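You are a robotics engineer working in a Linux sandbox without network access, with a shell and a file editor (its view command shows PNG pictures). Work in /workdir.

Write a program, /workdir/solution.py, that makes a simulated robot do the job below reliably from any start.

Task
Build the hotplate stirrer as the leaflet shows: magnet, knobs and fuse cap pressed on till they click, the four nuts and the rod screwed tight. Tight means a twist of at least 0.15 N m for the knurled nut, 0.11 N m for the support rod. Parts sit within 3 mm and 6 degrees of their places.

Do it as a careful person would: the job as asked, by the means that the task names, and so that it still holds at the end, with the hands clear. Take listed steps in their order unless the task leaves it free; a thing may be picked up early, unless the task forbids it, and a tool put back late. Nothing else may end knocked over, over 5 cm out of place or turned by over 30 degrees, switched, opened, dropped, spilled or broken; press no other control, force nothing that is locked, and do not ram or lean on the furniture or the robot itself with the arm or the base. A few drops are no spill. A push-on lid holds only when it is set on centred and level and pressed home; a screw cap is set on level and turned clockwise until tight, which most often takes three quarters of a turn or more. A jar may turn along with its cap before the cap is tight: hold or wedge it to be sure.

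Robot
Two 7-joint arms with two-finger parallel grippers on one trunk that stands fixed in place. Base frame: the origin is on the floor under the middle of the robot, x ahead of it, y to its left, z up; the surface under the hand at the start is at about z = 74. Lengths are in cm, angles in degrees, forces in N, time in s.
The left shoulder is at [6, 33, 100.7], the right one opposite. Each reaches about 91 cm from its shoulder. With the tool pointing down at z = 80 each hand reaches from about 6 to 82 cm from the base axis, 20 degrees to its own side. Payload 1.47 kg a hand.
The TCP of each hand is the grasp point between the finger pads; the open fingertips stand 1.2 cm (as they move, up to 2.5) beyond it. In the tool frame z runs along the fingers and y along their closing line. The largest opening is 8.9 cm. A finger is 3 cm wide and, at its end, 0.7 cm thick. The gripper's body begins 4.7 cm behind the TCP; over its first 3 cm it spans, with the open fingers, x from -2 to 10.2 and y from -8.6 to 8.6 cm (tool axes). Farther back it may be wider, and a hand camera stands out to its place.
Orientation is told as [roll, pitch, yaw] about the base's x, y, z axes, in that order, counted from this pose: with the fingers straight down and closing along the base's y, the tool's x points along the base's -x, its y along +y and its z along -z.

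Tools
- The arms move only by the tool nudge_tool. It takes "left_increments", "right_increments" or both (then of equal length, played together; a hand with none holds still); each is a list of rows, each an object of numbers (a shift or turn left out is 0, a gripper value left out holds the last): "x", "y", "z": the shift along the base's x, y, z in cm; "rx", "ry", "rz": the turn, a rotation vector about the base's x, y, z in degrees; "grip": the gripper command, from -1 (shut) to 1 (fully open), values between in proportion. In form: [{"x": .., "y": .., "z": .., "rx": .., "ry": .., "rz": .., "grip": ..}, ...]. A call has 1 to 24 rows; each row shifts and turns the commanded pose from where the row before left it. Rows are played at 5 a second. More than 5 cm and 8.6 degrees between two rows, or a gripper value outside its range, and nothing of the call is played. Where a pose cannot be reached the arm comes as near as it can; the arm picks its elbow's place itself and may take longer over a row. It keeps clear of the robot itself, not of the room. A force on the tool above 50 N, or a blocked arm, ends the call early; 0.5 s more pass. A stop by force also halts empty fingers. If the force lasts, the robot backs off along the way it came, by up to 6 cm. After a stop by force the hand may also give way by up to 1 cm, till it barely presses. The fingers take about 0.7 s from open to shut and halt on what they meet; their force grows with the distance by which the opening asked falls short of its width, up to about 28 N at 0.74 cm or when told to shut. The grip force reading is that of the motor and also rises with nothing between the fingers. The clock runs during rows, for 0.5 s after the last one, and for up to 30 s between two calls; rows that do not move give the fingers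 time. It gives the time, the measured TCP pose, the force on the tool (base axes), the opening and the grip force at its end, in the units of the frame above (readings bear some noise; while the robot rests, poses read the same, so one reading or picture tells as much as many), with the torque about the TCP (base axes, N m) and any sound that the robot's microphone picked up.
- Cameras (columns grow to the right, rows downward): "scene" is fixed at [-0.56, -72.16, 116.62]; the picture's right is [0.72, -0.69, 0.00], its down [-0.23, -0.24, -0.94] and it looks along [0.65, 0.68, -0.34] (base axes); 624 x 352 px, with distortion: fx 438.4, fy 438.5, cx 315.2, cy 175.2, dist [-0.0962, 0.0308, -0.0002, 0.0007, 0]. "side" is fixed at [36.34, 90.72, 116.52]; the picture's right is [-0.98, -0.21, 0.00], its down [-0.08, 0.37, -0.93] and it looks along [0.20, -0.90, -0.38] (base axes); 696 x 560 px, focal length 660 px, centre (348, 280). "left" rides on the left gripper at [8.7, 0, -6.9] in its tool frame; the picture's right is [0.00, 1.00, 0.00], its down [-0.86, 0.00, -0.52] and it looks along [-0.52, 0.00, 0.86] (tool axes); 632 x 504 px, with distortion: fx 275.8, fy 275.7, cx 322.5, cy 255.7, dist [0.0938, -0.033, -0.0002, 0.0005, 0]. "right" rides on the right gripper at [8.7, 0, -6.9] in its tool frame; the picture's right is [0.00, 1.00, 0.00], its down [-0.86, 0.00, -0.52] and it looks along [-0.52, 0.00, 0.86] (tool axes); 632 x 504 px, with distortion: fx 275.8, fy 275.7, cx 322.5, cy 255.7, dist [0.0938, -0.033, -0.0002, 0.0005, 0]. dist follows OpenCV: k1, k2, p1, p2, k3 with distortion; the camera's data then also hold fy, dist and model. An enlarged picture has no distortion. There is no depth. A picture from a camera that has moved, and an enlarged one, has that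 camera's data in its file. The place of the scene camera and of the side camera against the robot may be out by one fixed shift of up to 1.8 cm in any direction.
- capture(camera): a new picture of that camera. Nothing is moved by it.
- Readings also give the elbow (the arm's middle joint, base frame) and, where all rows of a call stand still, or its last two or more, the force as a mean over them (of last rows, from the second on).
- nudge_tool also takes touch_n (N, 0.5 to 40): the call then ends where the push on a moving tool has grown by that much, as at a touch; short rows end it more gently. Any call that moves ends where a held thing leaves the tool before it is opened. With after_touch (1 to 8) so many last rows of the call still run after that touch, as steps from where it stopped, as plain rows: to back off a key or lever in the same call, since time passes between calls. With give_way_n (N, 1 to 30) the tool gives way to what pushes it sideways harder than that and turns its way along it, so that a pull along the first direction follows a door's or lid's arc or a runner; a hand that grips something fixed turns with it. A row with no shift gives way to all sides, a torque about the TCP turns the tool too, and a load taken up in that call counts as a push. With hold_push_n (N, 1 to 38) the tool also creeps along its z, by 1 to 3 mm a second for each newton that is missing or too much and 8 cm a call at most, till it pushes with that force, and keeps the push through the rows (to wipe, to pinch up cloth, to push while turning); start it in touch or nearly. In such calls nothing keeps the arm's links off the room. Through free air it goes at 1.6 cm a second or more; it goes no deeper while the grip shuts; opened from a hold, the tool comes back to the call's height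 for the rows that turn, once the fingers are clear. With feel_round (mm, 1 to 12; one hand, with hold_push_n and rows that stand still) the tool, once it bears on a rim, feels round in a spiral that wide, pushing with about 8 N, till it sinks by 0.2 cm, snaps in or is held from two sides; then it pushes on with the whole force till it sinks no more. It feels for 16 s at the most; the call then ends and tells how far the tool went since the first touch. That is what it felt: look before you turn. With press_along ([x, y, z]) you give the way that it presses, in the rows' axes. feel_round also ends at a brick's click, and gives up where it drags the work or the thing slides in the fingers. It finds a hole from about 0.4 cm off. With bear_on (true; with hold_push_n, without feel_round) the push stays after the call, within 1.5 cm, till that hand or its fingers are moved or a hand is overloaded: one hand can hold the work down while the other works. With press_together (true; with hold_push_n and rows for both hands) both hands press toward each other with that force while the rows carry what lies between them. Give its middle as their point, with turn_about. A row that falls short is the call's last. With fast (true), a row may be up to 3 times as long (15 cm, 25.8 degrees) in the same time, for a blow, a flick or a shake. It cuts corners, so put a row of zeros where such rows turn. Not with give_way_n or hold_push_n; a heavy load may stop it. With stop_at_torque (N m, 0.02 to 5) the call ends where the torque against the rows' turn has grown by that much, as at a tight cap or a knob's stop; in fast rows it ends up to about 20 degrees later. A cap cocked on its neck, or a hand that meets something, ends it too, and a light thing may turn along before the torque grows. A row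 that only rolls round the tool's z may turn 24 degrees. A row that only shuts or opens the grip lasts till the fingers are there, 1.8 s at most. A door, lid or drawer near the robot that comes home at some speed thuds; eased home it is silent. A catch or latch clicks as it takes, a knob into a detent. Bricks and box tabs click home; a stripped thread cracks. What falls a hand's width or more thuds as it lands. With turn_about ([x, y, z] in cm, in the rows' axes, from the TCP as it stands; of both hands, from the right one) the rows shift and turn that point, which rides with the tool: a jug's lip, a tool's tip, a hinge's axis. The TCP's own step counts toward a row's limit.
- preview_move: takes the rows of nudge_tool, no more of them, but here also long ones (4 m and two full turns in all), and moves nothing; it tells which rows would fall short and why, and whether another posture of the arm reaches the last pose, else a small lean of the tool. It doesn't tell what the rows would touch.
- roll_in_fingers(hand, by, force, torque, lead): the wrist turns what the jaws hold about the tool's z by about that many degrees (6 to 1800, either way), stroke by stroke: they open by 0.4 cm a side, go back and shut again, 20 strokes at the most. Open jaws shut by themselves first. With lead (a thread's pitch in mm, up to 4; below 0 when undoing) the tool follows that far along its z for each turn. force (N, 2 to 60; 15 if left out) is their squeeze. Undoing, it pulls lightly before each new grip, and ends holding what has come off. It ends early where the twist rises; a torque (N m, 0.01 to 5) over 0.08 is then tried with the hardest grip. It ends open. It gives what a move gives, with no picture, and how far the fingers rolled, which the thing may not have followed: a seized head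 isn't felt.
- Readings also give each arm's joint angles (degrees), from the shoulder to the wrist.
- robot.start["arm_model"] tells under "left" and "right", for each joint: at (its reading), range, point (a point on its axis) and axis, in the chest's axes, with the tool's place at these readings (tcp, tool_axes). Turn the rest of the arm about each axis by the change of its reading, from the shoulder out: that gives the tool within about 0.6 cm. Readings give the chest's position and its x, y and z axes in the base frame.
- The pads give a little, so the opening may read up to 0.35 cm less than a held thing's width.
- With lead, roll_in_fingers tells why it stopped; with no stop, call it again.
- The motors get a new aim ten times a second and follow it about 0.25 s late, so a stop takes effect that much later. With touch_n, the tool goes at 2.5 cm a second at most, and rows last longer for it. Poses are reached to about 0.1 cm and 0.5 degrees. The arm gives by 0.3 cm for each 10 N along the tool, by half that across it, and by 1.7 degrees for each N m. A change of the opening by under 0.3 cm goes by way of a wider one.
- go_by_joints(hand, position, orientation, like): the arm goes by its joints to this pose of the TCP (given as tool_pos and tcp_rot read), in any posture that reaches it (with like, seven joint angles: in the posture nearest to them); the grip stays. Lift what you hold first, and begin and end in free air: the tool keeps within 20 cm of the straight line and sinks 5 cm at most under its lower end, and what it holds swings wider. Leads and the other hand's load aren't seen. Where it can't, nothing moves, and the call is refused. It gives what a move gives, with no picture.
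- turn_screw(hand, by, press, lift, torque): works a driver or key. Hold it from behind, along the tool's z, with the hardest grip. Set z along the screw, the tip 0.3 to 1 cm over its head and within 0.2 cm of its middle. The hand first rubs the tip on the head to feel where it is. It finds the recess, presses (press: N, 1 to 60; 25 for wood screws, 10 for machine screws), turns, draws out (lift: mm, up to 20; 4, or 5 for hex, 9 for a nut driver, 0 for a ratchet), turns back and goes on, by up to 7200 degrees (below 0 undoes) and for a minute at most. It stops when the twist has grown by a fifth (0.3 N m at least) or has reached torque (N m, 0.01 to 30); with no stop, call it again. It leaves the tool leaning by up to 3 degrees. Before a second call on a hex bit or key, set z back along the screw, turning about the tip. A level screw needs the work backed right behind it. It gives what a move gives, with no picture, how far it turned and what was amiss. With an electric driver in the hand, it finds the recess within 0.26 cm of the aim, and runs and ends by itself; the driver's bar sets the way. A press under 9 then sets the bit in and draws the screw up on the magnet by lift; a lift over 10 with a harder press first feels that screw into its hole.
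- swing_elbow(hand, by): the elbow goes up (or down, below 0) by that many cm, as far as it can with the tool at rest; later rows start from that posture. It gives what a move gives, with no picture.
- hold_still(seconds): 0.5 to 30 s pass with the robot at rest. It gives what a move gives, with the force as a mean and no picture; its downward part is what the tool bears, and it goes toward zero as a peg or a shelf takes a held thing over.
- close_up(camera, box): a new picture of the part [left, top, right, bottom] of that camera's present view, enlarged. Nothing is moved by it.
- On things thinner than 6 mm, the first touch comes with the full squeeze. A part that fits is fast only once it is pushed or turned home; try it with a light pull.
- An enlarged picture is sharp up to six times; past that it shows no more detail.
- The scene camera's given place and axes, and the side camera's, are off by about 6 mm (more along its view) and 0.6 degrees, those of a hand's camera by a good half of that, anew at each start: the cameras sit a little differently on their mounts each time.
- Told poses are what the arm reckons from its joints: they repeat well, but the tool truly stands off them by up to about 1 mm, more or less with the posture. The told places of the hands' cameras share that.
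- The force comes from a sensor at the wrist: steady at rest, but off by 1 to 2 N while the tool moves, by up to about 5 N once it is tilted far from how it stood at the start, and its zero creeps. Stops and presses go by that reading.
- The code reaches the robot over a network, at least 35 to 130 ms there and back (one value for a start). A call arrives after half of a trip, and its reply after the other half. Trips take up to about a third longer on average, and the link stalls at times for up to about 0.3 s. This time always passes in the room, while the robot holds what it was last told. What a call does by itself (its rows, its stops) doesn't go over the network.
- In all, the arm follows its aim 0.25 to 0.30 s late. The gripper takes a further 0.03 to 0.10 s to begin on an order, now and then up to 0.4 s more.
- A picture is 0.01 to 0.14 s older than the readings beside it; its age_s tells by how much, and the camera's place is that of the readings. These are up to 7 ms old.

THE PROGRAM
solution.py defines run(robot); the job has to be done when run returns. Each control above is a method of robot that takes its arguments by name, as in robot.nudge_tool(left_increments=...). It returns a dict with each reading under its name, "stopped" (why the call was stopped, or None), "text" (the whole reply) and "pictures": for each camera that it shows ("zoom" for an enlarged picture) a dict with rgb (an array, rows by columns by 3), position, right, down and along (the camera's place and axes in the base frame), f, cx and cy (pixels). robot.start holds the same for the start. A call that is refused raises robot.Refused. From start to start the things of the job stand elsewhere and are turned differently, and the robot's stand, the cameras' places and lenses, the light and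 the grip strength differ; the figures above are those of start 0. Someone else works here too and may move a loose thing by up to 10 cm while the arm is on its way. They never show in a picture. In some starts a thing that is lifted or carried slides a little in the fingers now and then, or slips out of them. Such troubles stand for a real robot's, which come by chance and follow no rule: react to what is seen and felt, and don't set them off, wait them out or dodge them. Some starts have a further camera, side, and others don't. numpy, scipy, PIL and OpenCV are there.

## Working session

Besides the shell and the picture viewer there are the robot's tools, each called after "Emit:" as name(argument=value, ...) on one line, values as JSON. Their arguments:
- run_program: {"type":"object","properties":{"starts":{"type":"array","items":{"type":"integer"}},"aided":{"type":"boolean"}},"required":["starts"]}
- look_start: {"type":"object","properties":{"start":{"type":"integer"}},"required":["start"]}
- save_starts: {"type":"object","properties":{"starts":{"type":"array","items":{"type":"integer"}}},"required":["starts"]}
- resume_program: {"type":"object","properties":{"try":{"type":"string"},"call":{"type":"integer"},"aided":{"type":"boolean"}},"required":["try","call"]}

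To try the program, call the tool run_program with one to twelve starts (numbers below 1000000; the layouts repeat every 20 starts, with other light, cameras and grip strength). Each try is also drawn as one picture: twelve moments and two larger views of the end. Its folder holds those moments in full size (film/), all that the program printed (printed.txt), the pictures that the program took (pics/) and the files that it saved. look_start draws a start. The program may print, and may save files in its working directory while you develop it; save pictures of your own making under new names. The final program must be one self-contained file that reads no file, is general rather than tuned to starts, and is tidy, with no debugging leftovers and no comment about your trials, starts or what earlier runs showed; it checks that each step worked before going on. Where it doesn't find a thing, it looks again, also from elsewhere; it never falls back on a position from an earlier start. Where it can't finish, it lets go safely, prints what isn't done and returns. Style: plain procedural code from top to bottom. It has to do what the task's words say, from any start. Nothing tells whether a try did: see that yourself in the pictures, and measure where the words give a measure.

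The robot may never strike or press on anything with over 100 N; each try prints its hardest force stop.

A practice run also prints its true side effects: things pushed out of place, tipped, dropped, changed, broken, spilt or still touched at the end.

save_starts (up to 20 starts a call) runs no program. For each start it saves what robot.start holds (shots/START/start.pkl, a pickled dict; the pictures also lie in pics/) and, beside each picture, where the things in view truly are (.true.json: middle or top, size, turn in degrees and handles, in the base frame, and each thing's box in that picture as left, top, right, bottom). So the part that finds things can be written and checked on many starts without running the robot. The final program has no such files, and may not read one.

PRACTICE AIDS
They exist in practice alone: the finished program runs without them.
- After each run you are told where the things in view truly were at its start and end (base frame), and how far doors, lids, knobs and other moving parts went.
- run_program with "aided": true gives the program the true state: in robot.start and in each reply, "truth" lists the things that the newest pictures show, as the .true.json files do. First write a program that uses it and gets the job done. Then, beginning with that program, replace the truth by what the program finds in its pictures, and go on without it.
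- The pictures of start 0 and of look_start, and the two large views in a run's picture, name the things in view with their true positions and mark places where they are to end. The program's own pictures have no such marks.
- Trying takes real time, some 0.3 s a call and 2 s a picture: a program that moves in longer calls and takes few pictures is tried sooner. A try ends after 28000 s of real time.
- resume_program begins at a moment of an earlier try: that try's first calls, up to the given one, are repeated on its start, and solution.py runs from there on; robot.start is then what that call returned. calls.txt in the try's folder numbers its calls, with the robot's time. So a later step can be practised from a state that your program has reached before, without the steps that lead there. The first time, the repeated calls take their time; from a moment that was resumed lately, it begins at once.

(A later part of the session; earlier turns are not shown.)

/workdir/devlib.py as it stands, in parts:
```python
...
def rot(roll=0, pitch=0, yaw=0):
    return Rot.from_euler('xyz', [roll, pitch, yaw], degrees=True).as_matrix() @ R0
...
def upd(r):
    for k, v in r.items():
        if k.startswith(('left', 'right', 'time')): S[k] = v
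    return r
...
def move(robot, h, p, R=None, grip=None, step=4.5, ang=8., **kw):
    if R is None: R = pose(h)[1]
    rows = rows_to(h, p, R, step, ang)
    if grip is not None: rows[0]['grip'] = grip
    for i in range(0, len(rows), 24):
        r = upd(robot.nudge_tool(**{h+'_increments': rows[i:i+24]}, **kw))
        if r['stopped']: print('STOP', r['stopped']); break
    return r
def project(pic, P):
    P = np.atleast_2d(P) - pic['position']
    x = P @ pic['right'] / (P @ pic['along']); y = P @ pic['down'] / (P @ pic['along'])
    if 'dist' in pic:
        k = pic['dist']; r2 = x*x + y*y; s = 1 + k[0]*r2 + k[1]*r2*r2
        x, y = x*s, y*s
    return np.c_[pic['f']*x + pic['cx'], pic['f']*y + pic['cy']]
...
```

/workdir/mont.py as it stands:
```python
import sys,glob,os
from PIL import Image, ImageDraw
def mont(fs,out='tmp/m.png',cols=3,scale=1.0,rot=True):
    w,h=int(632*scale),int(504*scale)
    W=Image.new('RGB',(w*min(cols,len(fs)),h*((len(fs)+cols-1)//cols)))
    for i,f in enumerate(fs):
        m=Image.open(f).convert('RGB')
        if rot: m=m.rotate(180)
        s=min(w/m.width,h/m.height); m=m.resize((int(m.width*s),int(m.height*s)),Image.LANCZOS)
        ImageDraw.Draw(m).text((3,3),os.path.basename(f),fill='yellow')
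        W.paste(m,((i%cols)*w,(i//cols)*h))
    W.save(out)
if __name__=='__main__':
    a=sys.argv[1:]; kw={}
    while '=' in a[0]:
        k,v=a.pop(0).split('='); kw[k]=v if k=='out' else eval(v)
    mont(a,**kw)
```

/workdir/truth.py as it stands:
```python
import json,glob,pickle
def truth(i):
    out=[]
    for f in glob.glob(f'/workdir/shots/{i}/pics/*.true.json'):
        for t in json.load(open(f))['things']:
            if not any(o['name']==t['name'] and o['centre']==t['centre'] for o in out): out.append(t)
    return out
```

View /workdir/tmp/m0.png

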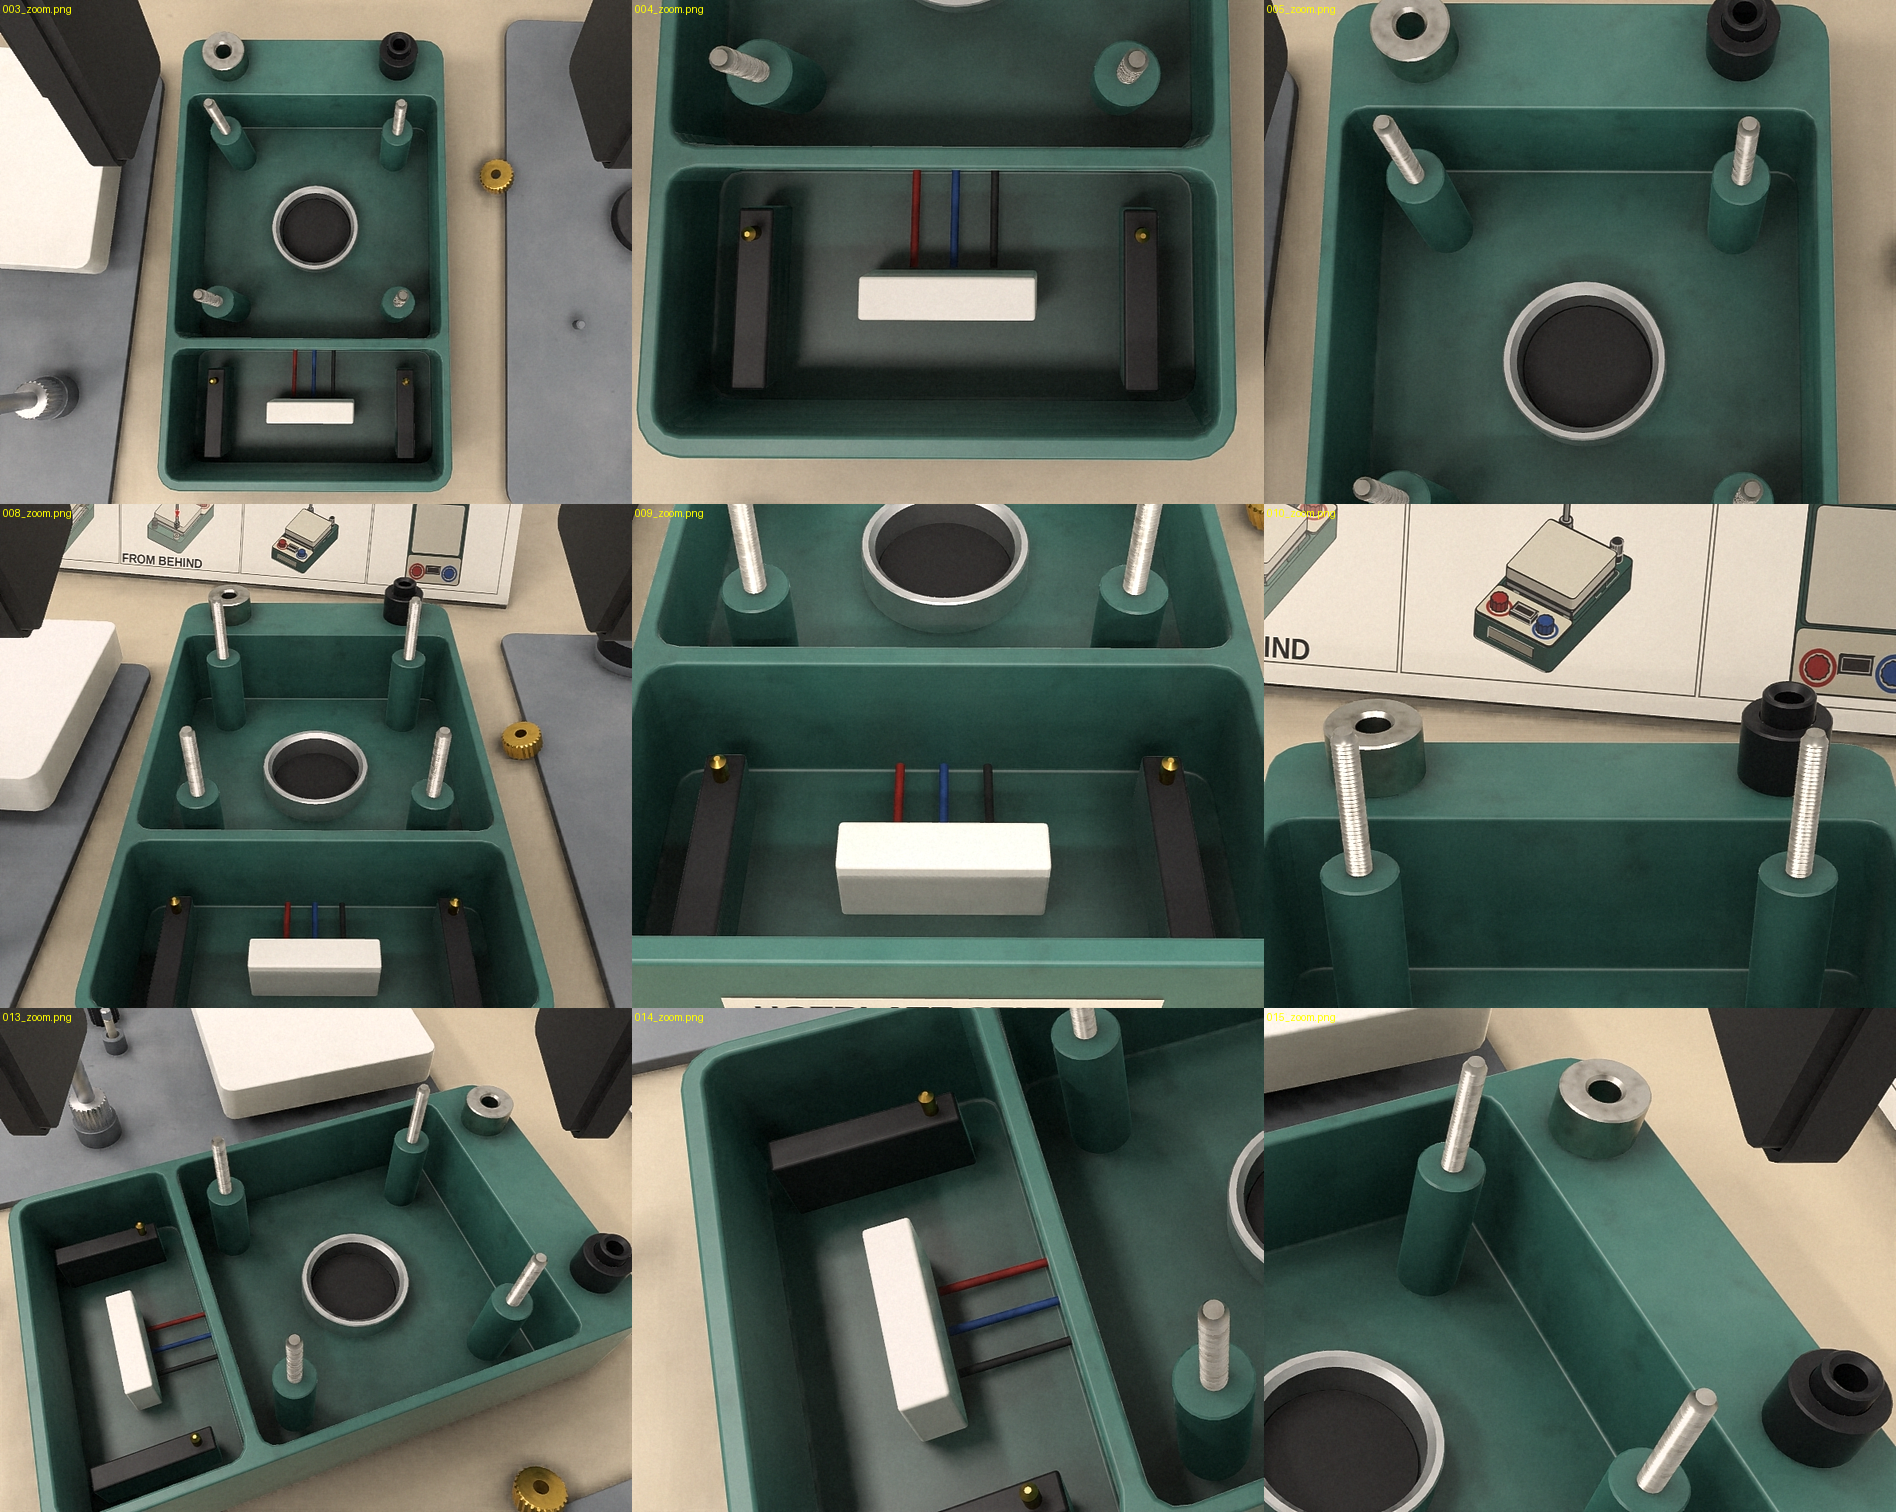

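View /workdir/tmp/m1.png

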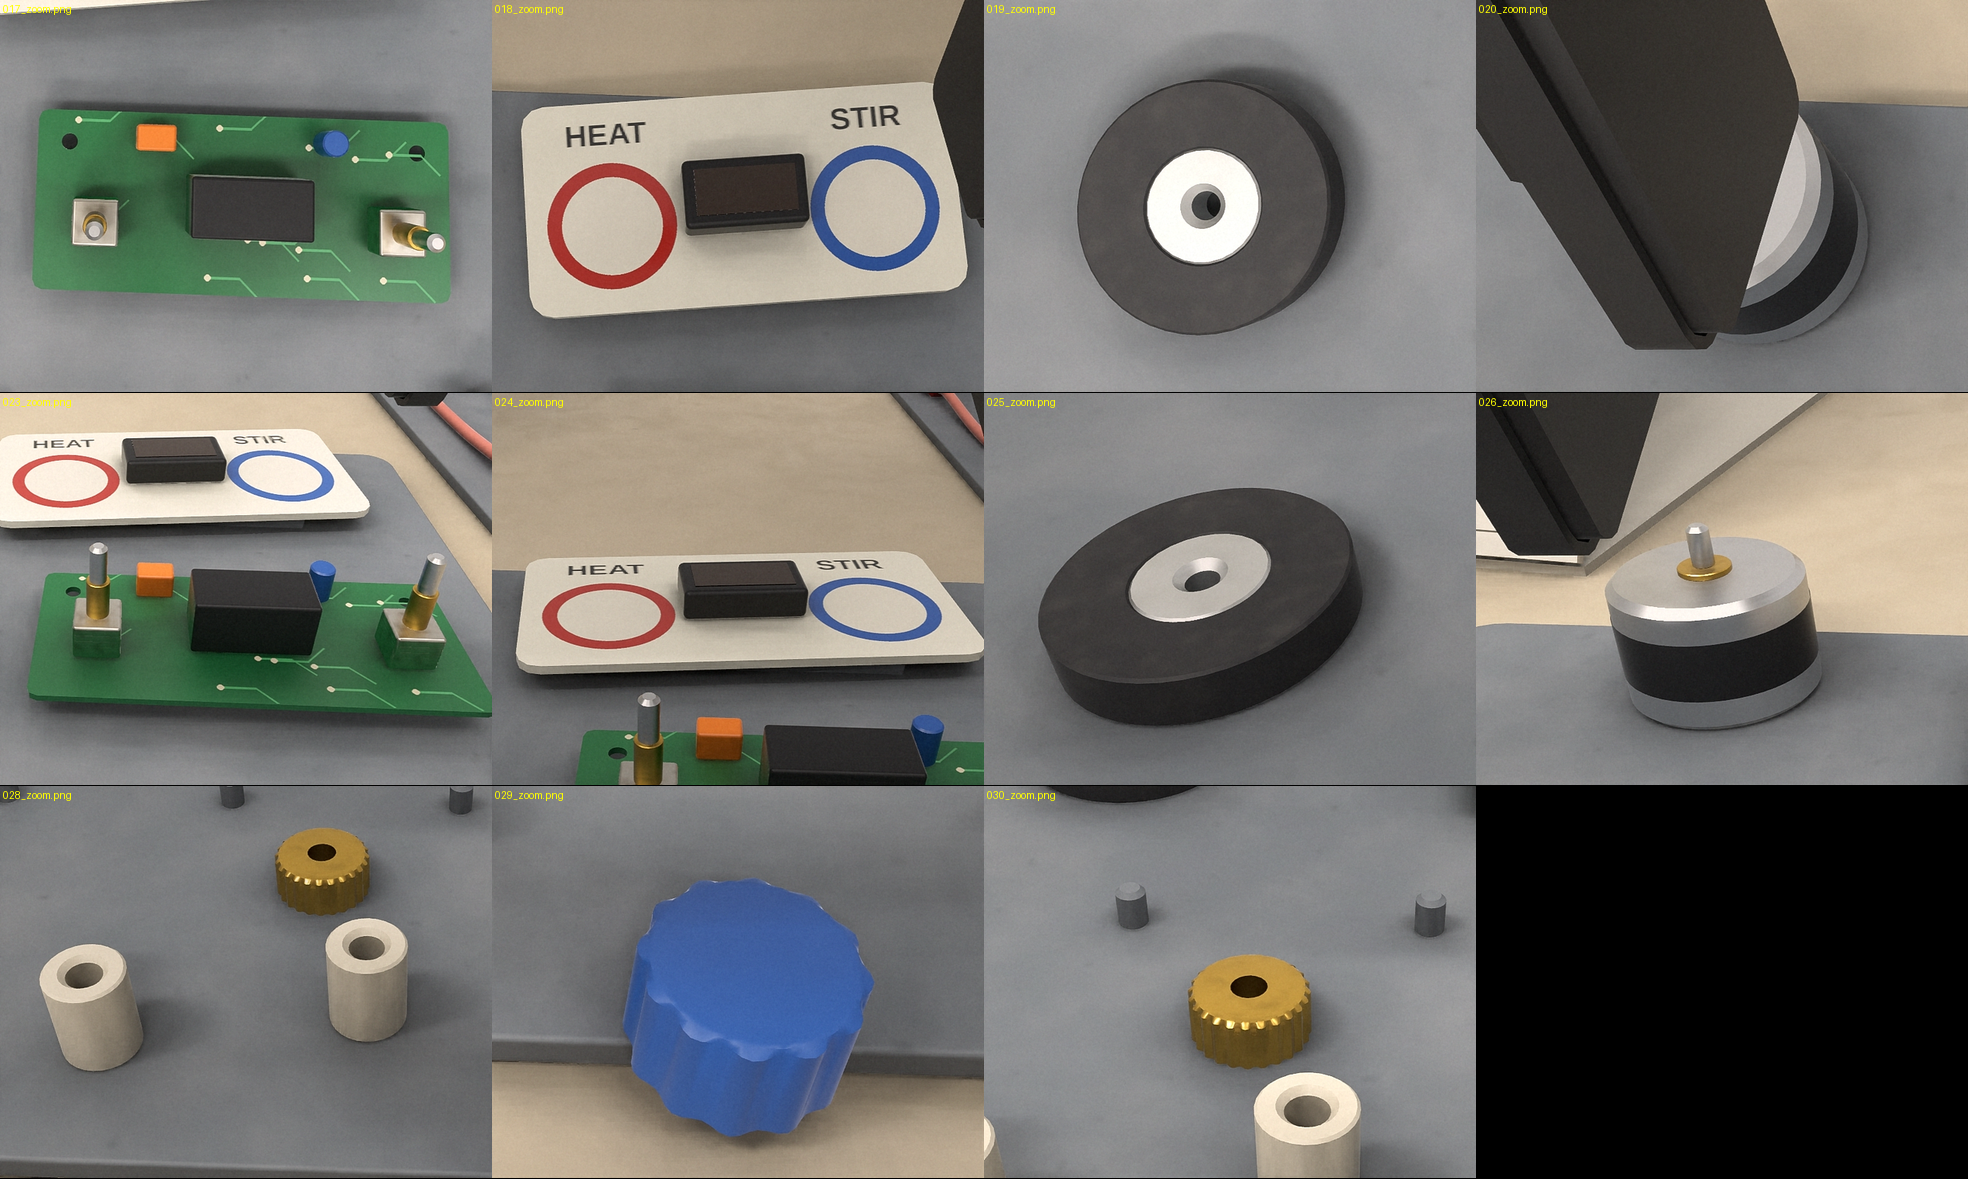

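View /workdir/tmp/m2.png

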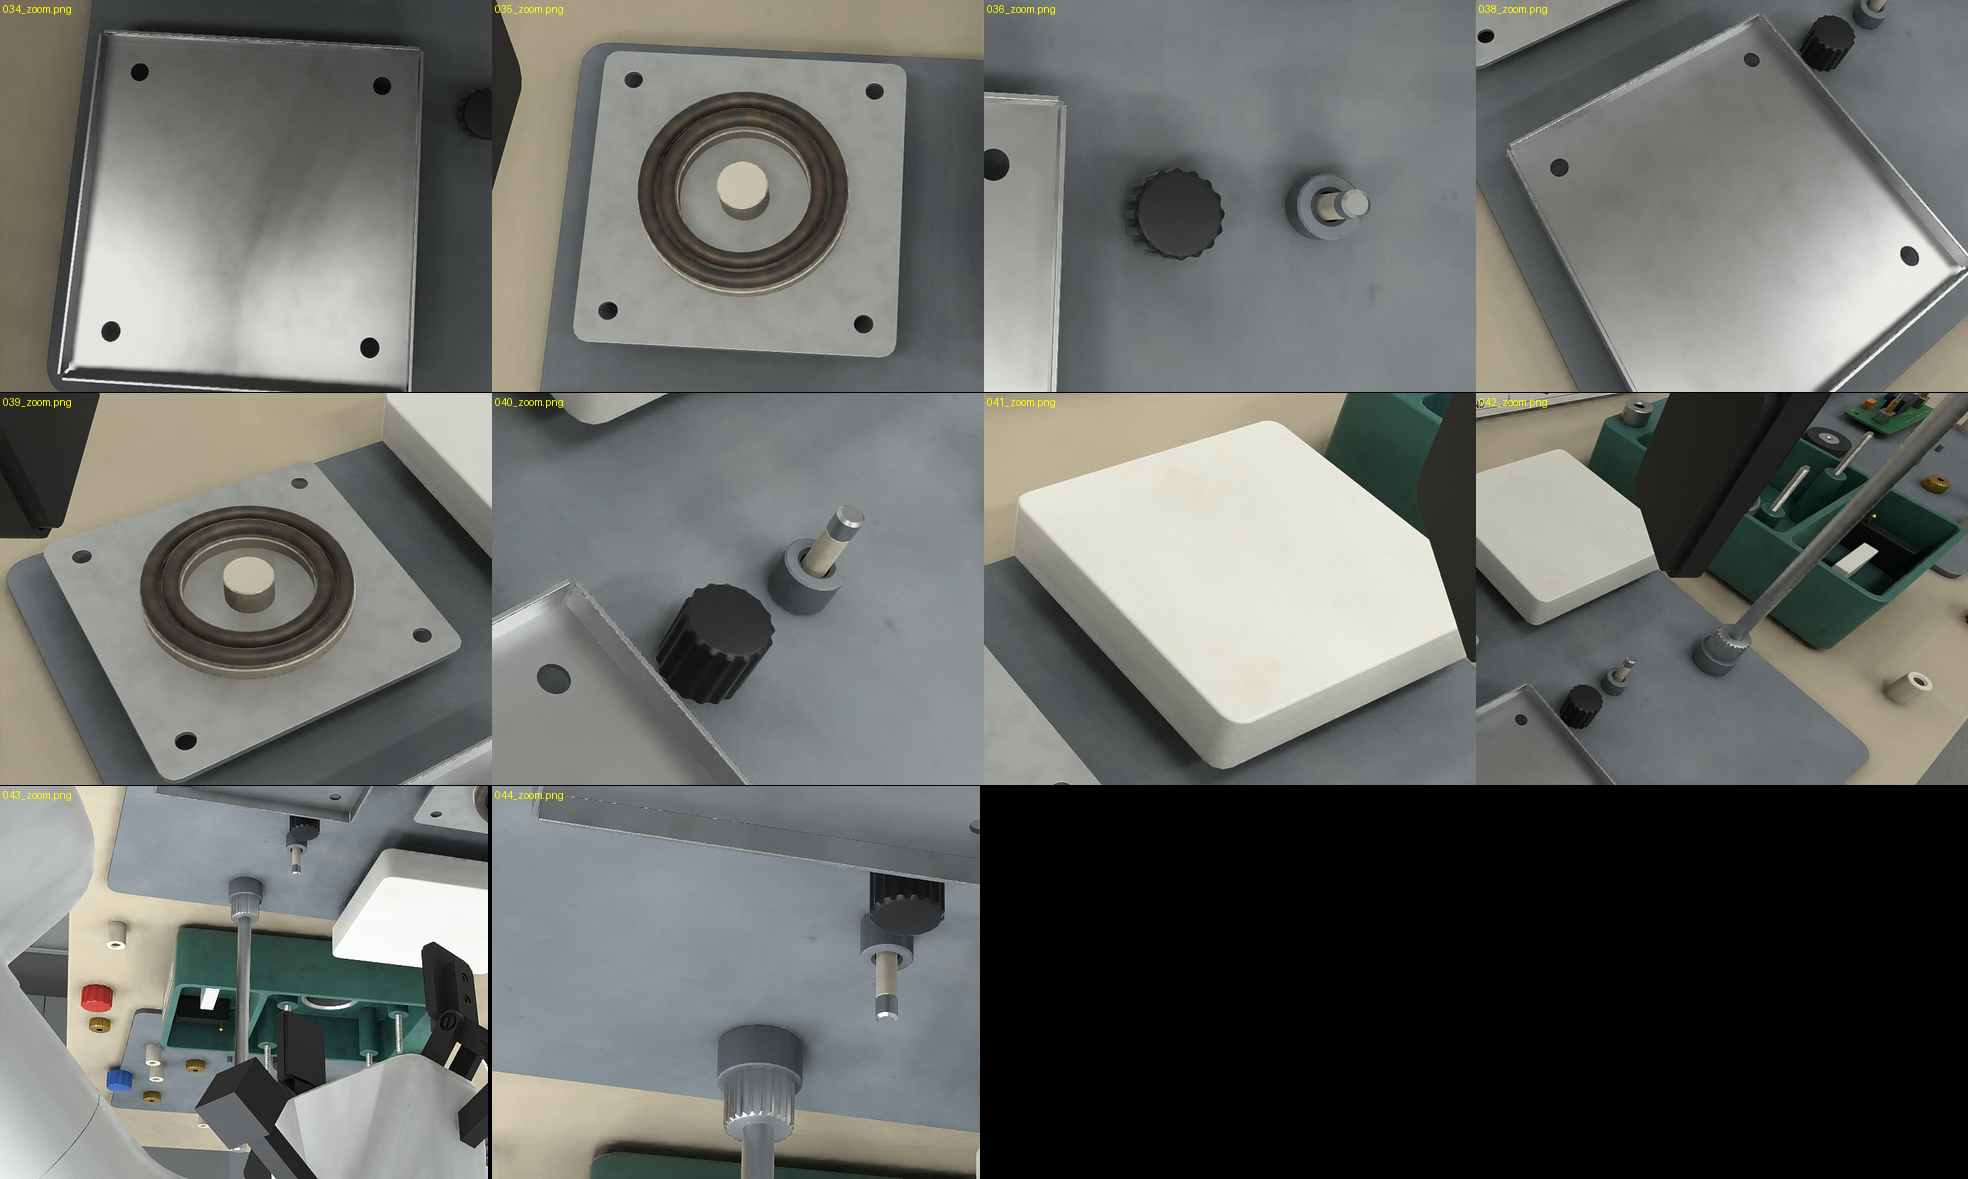

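```bash
cd /workdir
cat > tri.py <<'EOF'
import json, numpy as np
from PIL import Image
def load(run,n,kind='zoom'):
    b=f'/workdir/runs/{run}/pics/{n:03d}_{kind}'
    p=json.load(open(b+'.json'))
    for k in ('position','right','down','along'): p[k]=np.array(p[k])
    p['rgb']=np.array(Image.open(b+'.png').convert('RGB'))
    return p
def ray(p,u,v,flip=True):
    if flip: h,w=p['rgb'].shape[:2]; u,v=w-1-u,h-1-v
    d=p['along']+p['right']*(u-p['cx'])/p['f']+p['down']*(v-p['cy'])/p['f']
    return p['position'],d/np.linalg.norm(d)
def tri(rays):
    A=sum(np.eye(3)-np.outer(d,d) for c,d in rays); b=sum((np.eye(3)-np.outer(d,d))@c for c,d in rays)
    X=np.linalg.solve(A,b)
    return X,max(np.linalg.norm(np.cross(X-c,d)) for c,d in rays)
def onz(r,z):
    c,d=r; return c+d*(z-c[2])/d[2]
EOF
python3 -c "
from tri import *
np.set_printoptions(precision=2,suppress=True)
R='004_start0'
a,b,c=load(R,3),load(R,8),load(R,13)
print({k:v for k,v in a.items() if k!='rgb'})
for n,pa,pb,pc in [('RL',(208,103),(215,601),(424,1088)),('RR',(402,103),(417,600),(541,1257)),('FL',(199,295),(186,730),(218,1141)),('FR',(402,294),(445,731),(293,1339)),('boss',(223,50),(229,594),(490,1102)),('hold',(399,44),(404,582),(613,1246)),('sock',(315,227),(315,768),(355,1279)),('pinL',(213,380),(175,901),(140,1224)),('pinR',(405,381),(454,901),(195,1436)),('postRL',(226,130),(223,659),(412,1139)),('postFR',(398,303),(432,795),(294,1377)),('connFL',(267,423),(248,965),(106,1298)),('connRR',(353,401),(380,940),(159,1378)),('railL rear out',(209,369),(167,897),(153,1224)),('railR rear in',(397,370),(440,897),(207,1428))]:
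    print(n,*tri([ray(a,*pa),ray(b,pb[0],pb[1]-504),ray(c,pc[0],pc[1]-1008)]))
for z in (78.8,79,79.2):
  print(z,[onz(ray(a,*p),z)[:2] for p in [(310,41),(310,94),(310,338),(310,349),(310,481),(310,491),(170,270),(179,270),(437,270),(447,270)]])
  print(z,[onz(ray(b,p[0],p[1]-504),z)[:2] for p in [(310,603),(310,635),(310,830),(310,840)]])
"

```

```text
{'position': array([ 50.25,  -0.99, 109.73]), 'right': array([ 0.,  1., -0.]), 'down': array([ 0.99, -0.  ,  0.15]), 'along': array([ 0.15, -0.  , -0.99]), 'f': 537.4, 'cx': 267.3, 'cy': 238.5, 'age_s': 0.027}
RL [63.22  7.16 82.91] 0.1299551106346968
RR [63.13 -3.11 83.05] 0.13549477123394982
FL [53.    7.12 83.1 ] 0.13532115042134651
FR [52.95 -2.99 83.13] 0.0867708254094365
boss [67.46  7.03 80.86] 0.13266660062029229
hold [67.3  -3.08 81.71] 0.1015160617765482
sock [58.08  2.06 75.95] 0.1267230392507219
pinL [48.54  7.67 78.03] 0.09320475713605622
pinR [48.47 -3.46 78.02] 0.11832100842133353
postRL [63.21  7.12 79.37] 0.13081722261055018
postFR [52.9  -3.   79.44] 0.14173304166680784
connFL [46.09  4.58 77.34] 0.14526124254658357
connRR [47.37 -0.38 77.23] 0.2861466282388818
railL rear out [49.15  8.14 77.26] 0.12263878717772952
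railR rear in [49.04 -3.07 77.4 ] 0.11683774581175725
78.8 [array([69.16,  2.29]), array([65.64,  2.24]), array([50.83,  2.05]), array([50.21,  2.04]), array([43.06,  1.94]), array([42.54,  1.94]), array([54.76, 10.24]), array([54.76,  9.71]), array([54.73, -5.29]), array([54.73, -5.87])]
78.8 [array([70.02,  2.34]), array([66.38,  2.33]), array([51.54,  2.28]), array([51.  ,  2.28])]
79 [array([69.03,  2.27]), array([65.54,  2.22]), array([50.82,  2.03]), array([50.21,  2.02]), array([43.11,  1.92]), array([42.59,  1.92]), array([54.73, 10.17]), array([54.73,  9.65]), array([54.7 , -5.26]), array([54.7 , -5.84])]
79 [array([69.68,  2.33]), array([66.07,  2.32]), array([51.37,  2.28]), array([50.84,  2.28])]
79.2 [array([68.91,  2.25]), array([65.44,  2.2 ]), array([50.82,  2.01]), array([50.21,  2.  ]), array([43.15,  1.91]), array([42.64,  1.9 ]), array([54.7 , 10.09]), array([54.7 ,  9.58]), array([54.67, -5.23]), array([54.67, -5.81])]
79.2 [array([69.34,  2.33]), array([65.77,  2.32]), array([51.21,  2.28]), array([50.68,  2.28])]
```

```bash
cd /workdir; cat devlib.py > solution.py; cat >> solution.py <<'EOF'
def run(robot):
    upd(robot.start)
    t=time.time()
    z=robot.close_up(camera='left',box=[0,0,632,504])['pictures']['zoom']; print({k:v for k,v in z.items() if k!='rgb'}, z['rgb'].shape)
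    z=robot.close_up(camera='left',box=[300.5,300.2,340,340])['pictures']['zoom']; print({k:v for k,v in z.items() if k!='rgb'}, z['rgb'].shape)
    for i in range(4):
        r=upd(robot.nudge_tool(left_increments=[{'x':0.03}])); print(r['left_tool_pos'],r['left_tcp_rot'])
    move(robot,'right',[40,-30,110],rot())
    side=robot.start['pictures']['side']
    def sidezoom(P,s):
        u=project(side,P)[0]; robot.close_up(camera='side',box=[int(u[0]-s*1.24),max(0,int(u[1]-s)),int(u[0]+s*1.24),int(u[1]+s)])
    move(robot,'left',[42,40,104],rot(0,0,0),grip=1)
    r=move(robot,'left',[42,40,88],rot(0,0,5),grip=1); print(r['text'])
    sidezoom([40,40,98],200)
    r=move(robot,'left',[42,40,88],rot(0,0,95),grip=1); print(r['text'])
    for g in (1,0,-1):
        r=upd(robot.nudge_tool(left_increments=[{'grip':g}])); print(r['left_width'],r['left_finger_force'],r['time_s'])
        sidezoom([42,40,94],150)
    move(robot,'left',[42,40,106],rot(0,0,0),grip=1)
    # finger length against opening
    h='right'
    for g in (1,0.6,0.2,-0.2,-0.6,-1):
        move(robot,h,[38,-42,78.5],rot(0,0,0),grip=g); upd(robot.nudge_tool(right_increments=[{'grip':g}]))
        r=upd(robot.nudge_tool(right_increments=[{'z':-0.2}]*24,touch_n=3)); print(g,r['right_width'],r['right_tool_pos'],r['right_ft_force'],r['stopped'])
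    print(r['text'])
    move(robot,h,[38,-42,95],rot(0,0,0),grip=-0.3)
    move(robot,h,[51.3,2,90],rot(0,0,-90),grip=-0.3)
    robot.capture(camera='right')
    r=move(robot,h,[51.3,2,79.8],rot(0,0,-90),step=1,touch_n=5); print(r['text'])
    r=upd(robot.nudge_tool(right_increments=[{'grip':-1}])); print(r['text'])
    robot.capture(camera='right')
    r=upd(robot.nudge_tool(right_increments=[{'x':-0.3}]*12,touch_n=20)); print(r['text'])
    r=upd(robot.nudge_tool(right_increments=[{'z':0.2}]*8,touch_n=20)); print(r['text'])
    print(robot.hold_still(seconds=1)['text'])
    robot.capture(camera='scene')
    r=upd(robot.nudge_tool(right_increments=[{'x':-0.3}]*10+[{'z':-0.2}]*8)); print(r['text'])
    r=upd(robot.nudge_tool(right_increments=[{'grip':-0.3},{},{'z':4},{'z':4},{'z':4}]))
    print(time.time()-t)
EOF
```

```text
(no output)
```

```bash
cd /workdir; sed -i 's/\[51.3,2,/[50.8,2,/' solution.py
```

```text
(no output)
```

Emit:
run_program(starts=[0])

```text
start 0: the program ran to its end; ended at 76 s after 48 calls; force stops 0; side effects: none; picture: runs/005_start0/film.png
truly, at the start (base frame, cm): hotplate housing middle [55.9, 2.0, 78.7], turned -90.0 degrees; stirrer motor middle [70.4, -19.1, 76.6], turned -58.0 degrees; circuit board middle [58.5, -34.5, 77.3], turned -92.0 degrees; control panel middle [68.8, -33.1, 76.1], turned -86.0 degrees; fuse middle [50.0, 26.1, 76.2], turned -93.0 degrees; heat shield middle [46.2, 39.3, 76.7], turned -93.0 degrees; ceramic spacer middle [38.1, 8.0, 75.0], turned 150.0 degrees; ceramic spacer middle [51.7, -41.8, 75.6], turned 55.0 degrees; ceramic spacer middle [44.2, -24.5, 75.6], turned 11.0 degrees; ceramic spacer middle [43.4, -19.2, 75.6], turned 102.0 degrees; heater plate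 middle [63.2, 38.4, 76.9], turned -93.0 degrees; white top plate middle [62.2, 21.4, 77.4], turned -93.0 degrees; ring magnet middle [59.1, -19.9, 75.1], turned 150.0 degrees; red knob middle [36.9, -6.4, 74.9], turned 82.0 degrees; blue knob middle [40.2, -29.3, 75.5], turned 4.0 degrees; fuse cap middle [49.8, 29.8, 75.6], turned 34.0 degrees
truly, at the end (base frame, cm): hotplate housing middle [49.1, 2.1, 79.7], turned -90.0 degrees; stirrer motor middle [70.4, -19.1, 76.6], turned -58.0 degrees; circuit board middle [58.5, -34.5, 77.3], turned -92.0 degrees; control panel middle [68.8, -33.1, 76.1], turned -86.0 degrees; fuse middle [50.0, 26.1, 76.2], turned -93.0 degrees; heat shield middle [46.2, 39.3, 76.7], turned -93.0 degrees; ceramic spacer middle [37.2, 8.1, 75.0], turned 154.0 degrees; ceramic spacer middle [51.7, -41.8, 75.6], turned 55.0 degrees; ceramic spacer middle [44.2, -24.5, 75.6], turned 11.0 degrees; ceramic spacer middle [43.4, -19.2, 75.6], turned 102.0 degrees; heater plate middle [63.2, 38.4, 76.9], turned -93.0 degrees; white top plate middle [62.2, 21.4, 77.4], turned -93.0 degrees; ring magnet middle [59.1, -19.9, 75.1], turned 150.0 degrees; red knob middle [36.9, -6.4, 74.9], turned 82.0 degrees; blue knob middle [40.2, -29.3, 75.5], turned 4.0 degrees; fuse cap middle [49.8, 29.8, 75.6], turned 34.0 degrees
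09.6, 34.2, 48.4, -72.5]
right_elbow: [12.81, -13.51, 122.2]
right joints allow a turn about the tool's z of: [260.0, -160.0]
chest position: [0.02, -0.0, 100.7]
chest axes: [[1.0, 0.0, -0.0003], [0.0, 1.0, 0.0], [0.0003, 0.0, 1.0]]
time_s: 67.9
left_tool_pos: [42.01, 39.92, 105.9]
left_tcp_rot: [0.0, 0.0, 0.0]
left_ft_force: [0.3, -0.1, -0.4]
left_torque: [0.01, 0.04, 0.0]
left_width: 8.88
left_finger_force: 0.1
left_joint angles: [53.8, -37.5, -47.6, 121.9, -26.7, 85.9, -165.1]
left_elbow: [0.19, 47.4, 126.1]
right_tool_pos: [46.98, 1.9, 80.8]
right_tcp_rot: [-1.1, -0.4, -90.3]
right_ft_force: [-0.5, -1.7, -14.1]
right_torque: [0.09, 0.64, -0.22]
right_width: 0.64
right_finger_force: 27.8
right_joint angles: [81.6, 35.1, -46.4, 108.9, 32.9, 51.3, -71.3]
right_elbow: [12.71, -14.03, 122.58]
right joints allow a turn about the tool's z of: [260.0, -120.0]
chest position: [0.01, -0.0, 100.7]
chest axes: [[1.0, 0.0, -0.0002], [0.0, 1.0, 0.0], [0.0002, 0.0, 1.0]]
time_s: 69.4
left_tool_pos: [42.0, 39.92, 105.9]
left_tcp_rot: [0.0, 0.0, 0.0]
left_ft_force: [0.2, 0.1, -0.2]
left_mean force: [0.3, -0.04, -0.44]
left_torque: [-0.02, 0.03, 0.0]
left_width: 8.88
left_finger_force: 0.1
left_joint angles: [53.8, -37.5, -47.6, 121.9, -26.7, 85.9, -165.1]
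left_elbow: [0.19, 47.4, 126.1]
right_tool_pos: [47.0, 1.9, 80.88]
right_tcp_rot: [-1.0, -0.4, -90.3]
right_ft_force: [-1.7, -2.0, -13.8]
right_mean force: [-1.42, -1.98, -13.91]
right_torque: [-0.08, 0.65, -0.23]
right_width: 0.69
right_finger_force: 28.2
right_joint angles: [81.7, 35.1, -46.5, 108.9, 32.8, 51.3, -71.2]
right_elbow: [12.6, -14.01, 122.6]
chest position: [0.01, -0.0, 100.7]
chest axes: [[1.0, 0.0, -0.0002], [0.0, 1.0, 0.0], [0.0002, 0.0, 1.0]]
time_s: 73.7
left_tool_pos: [41.94, 39.91, 105.93]
left_tcp_rot: [0.0, 0.0, 0.0]
left_ft_force: [0.2, -0.2, -0.1]
left_torque: [0.02, 0.04, -0.01]
left_width: 8.88
left_finger_force: 0.1
left_joint angles: [53.8, -37.5, -47.6, 121.9, -26.7, 85.9, -165.1]
left_elbow: [0.19, 47.4, 126.1]
right_tool_pos: [44.21, 2.1, 81.39]
right_tcp_rot: [-0.6, 0.4, -90.1]
right_ft_force: [-7.9, -6.8, 18.1]
right_torque: [-0.12, 0.71, -0.2]
right_width: 0.71
right_finger_force: 27.7
right_joint angles: [86.7, 30.8, -48.1, 114.6, 31.7, 48.5, -69.2]
right_elbow: [10.91, -15.21, 124.11]
right joints allow a turn about the tool's z of: [260.0, -120.0]
chest position: [-0.05, -0.02, 100.7]
chest axes: [[1.0, 0.0, 0.0004], [0.0, 1.0, 0.0002], [-0.0004, -0.0002, 1.0]]
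121.66727566719055
```

```bash
cd /workdir; R=runs/005_start0; grep -v -E "^(chest|left_(ft|torque|width|finger|elbow|tcp)|right_elbow)" $R/printed.txt | cut -c1-260 | head -75 | grep -v -E "^left_|^time|joints allow"; python3 mont.py rot=False $(ls $R/pics/0*.png | tail -8) ; ls $R/pics/*.png | tail -9; cat $R/calls.txt | tr '\n' ';'
```

```text
{'position': array([ 27.79,  14.23, 117.41]), 'right': array([-2.e-04,  1.e+00,  9.e-04]), 'down': array([ 8.566e-01, -4.000e-04,  5.160e-01]), 'along': array([ 0.516 ,  0.0009, -0.8566]), 'f': 290.2, 'cx': 323.2, 'cy': 255.4, 'age_s': 0.02} (504, 632, 3)
{'position': array([ 27.79,  14.23, 117.41]), 'right': array([-1.e-04,  1.e+00,  1.e-03]), 'down': array([ 8.566e-01, -4.000e-04,  5.160e-01]), 'along': array([ 0.516 ,  0.0009, -0.8566]), 'f': 3543.6, 'cx': 344.8, 'cy': -570.2, 'age_s': 0.046} (504, 632, 3)
[36.48, 14.28, 110.62] [0.0, 0.1, 0.1]
[36.48, 14.28, 110.62] [0.0, 0.1, 0.1]
[36.62, 14.3, 110.63] [0.0, 0.1, 0.1]
[36.61, 14.29, 110.62] [0.0, 0.1, 0.1]
right_tool_pos: [39.93, -29.97, 110.01]
right_tcp_rot: [0.0, 0.0, 0.1]
right_ft_force: [0.1, 0.0, 0.0]
right_torque: [0.0, 0.0, -0.01]
right_width: 8.88
right_finger_force: 0.0
right_joint angles: [73.3, -43.8, -43.6, 118.2, -28.7, 95.7, -144.5]
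right_tool_pos: [39.93, -29.97, 110.01]
right_tcp_rot: [0.0, 0.0, 0.1]
right_ft_force: [0.2, 0.1, -0.1]
right_torque: [-0.02, 0.02, 0.0]
right_width: 8.88
right_finger_force: 0.0
right_joint angles: [73.3, -43.8, -43.6, 118.2, -28.7, 95.7, -144.5]
8.88 0.2 13.3
4.44 0.1 14.5
0.0 22.5 15.8
1 8.88 [38.06, -42.04, 75.23] [0.2, -0.3, 0.4] stopped in row 18 (right hand): the force on the tool changed by as much as was asked; the commanded pose now lies on the row's line, as far along as the tool got
0.6 7.08 [38.0, -41.96, 75.83] [-0.1, -0.4, 1.0] stopped in row 15 (right hand): the force on the tool changed by as much as was asked; the commanded pose now lies on the row's line, as far along as the tool got
0.2 5.29 [37.94, -41.95, 76.24] [0.0, -0.3, 0.7] stopped in row 13 (right hand): the force on the tool changed by as much as was asked; the commanded pose now lies on the row's line, as far along as the tool got
-0.2 3.56 [38.05, -42.04, 76.45] [0.1, -0.1, 0.5] stopped in row 12 (right hand): the force on the tool changed by as much as was asked; the commanded pose now lies on the row's line, as far along as the tool got
-0.6 1.79 [38.02, -42.03, 76.54] [-0.1, -0.1, 0.3] stopped in row 12 (right hand): the force on the tool changed by as much as was asked; the commanded pose now lies on the row's line, as far along as the tool got
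-1 0.0 [38.0, -42.0, 76.43] [0.0, -0.3, 0.6] stopped in row 12 (right hand): the force on the tool changed by as much as was asked; the commanded pose now lies on the row's line, as far along as the tool got
right_tool_pos: [38.0, -42.0, 76.43]
right_tcp_rot: [0.0, -0.1, -0.3]
right_ft_force: [0.0, -0.3, 0.6]
right_torque: [0.06, 0.01, 0.0]
right_width: 0.0
right_finger_force: 22.5
right_joint angles: [70.3, -48.0, -94.4, 151.1, -69.9, 52.1, -146.8]
stopped in row 12 (right hand): the force on the tool changed by as much as was asked; the commanded pose now lies on the row's line, as far along as the tool got
right_tool_pos: [50.73, 2.04, 79.76]
right_tcp_rot: [0.2, -0.1, -89.9]
right_ft_force: [0.0, 0.0, 0.1]
right_torque: [0.01, 0.0, 0.01]
right_width: 3.08
right_finger_force: 0.1
right_joint angles: [75.7, 40.2, -44.0, 102.6, 34.6, 51.5, -74.0]
right_tool_pos: [50.75, 1.98, 79.86]
right_tcp_rot: [0.3, -0.1, -90.0]
right_ft_force: [0.9, -0.3, 0.1]
right_mean force: [0.48, -0.07, 0.01]
right_torque: [0.0, -0.01, -0.02]
right_width: 0.6
right_finger_force: 27.6
right_joint angles: [75.8, 40.1, -44.1, 102.6, 34.5, 51.6, -73.9]
runs/005_start0/pics/001_zoom.png
runs/005_start0/pics/002_zoom.png
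runs/005_start0/pics/011_zoom.png
runs/005_start0/pics/015_zoom.png
runs/005_start0/pics/017_zoom.png
runs/005_start0/pics/019_zoom.png
runs/005_start0/pics/048_right.png
runs/005_start0/pics/052_right.png
runs/005_start0/pics/057_scene.png
1 0.1 s close_up;2 0.1 s close_up;3 0.9 s nudge_tool;4 1.7 s nudge_tool;5 2.5 s nudge_tool;6 3.3 s nudge_tool;7 4.3 s nudge_tool;8 7.1 s nudge_tool;9 8.5 s nudge_tool;10 8.6 s close_up;11 11.7 s nudge_tool;12 13.3 s nudge_tool;13 13.3 s close_up;14 14.5 s nudge_tool;15 14.6 s close_up;16 15.8 s nudge_tool;17 15.9 s close_up;18 18.9 s nudge_tool;19 21.1 s nudge_tool;20 21.9 s nudge_tool;21 26.1 s nudge_tool;22 27.4 s nudge_tool;23 28.2 s nudge_tool;24 31.8 s nudge_tool;25 32.6 s nudge_tool;26 33.4 s nudge_tool;27 36.7 s nudge_tool;28 38.0 s nudge_tool;29 38.8 s nudge_tool;30 41.9 s nudge_tool;31 43.2 s nudge_tool;32 44.0 s nudge_tool;33 47.0 s nudge_tool;34 48.3 s nudge_tool;35 49.1 s nudge_tool;36 52.1 s nudge_tool;37 53.7 s nudge_tool;38 56.7 s nudge_tool;39 56.7 s capture;40 61.4 s nudge_tool;41 62.6 s nudge_tool;42 62.6 s capture;43 65.7 s nudge_tool;44 67.9 s nudge_tool;45 69.4 s hold_still;46 69.5 s capture;47 73.7 s nudge_tool;48 75.9 s nudge_tool;
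```

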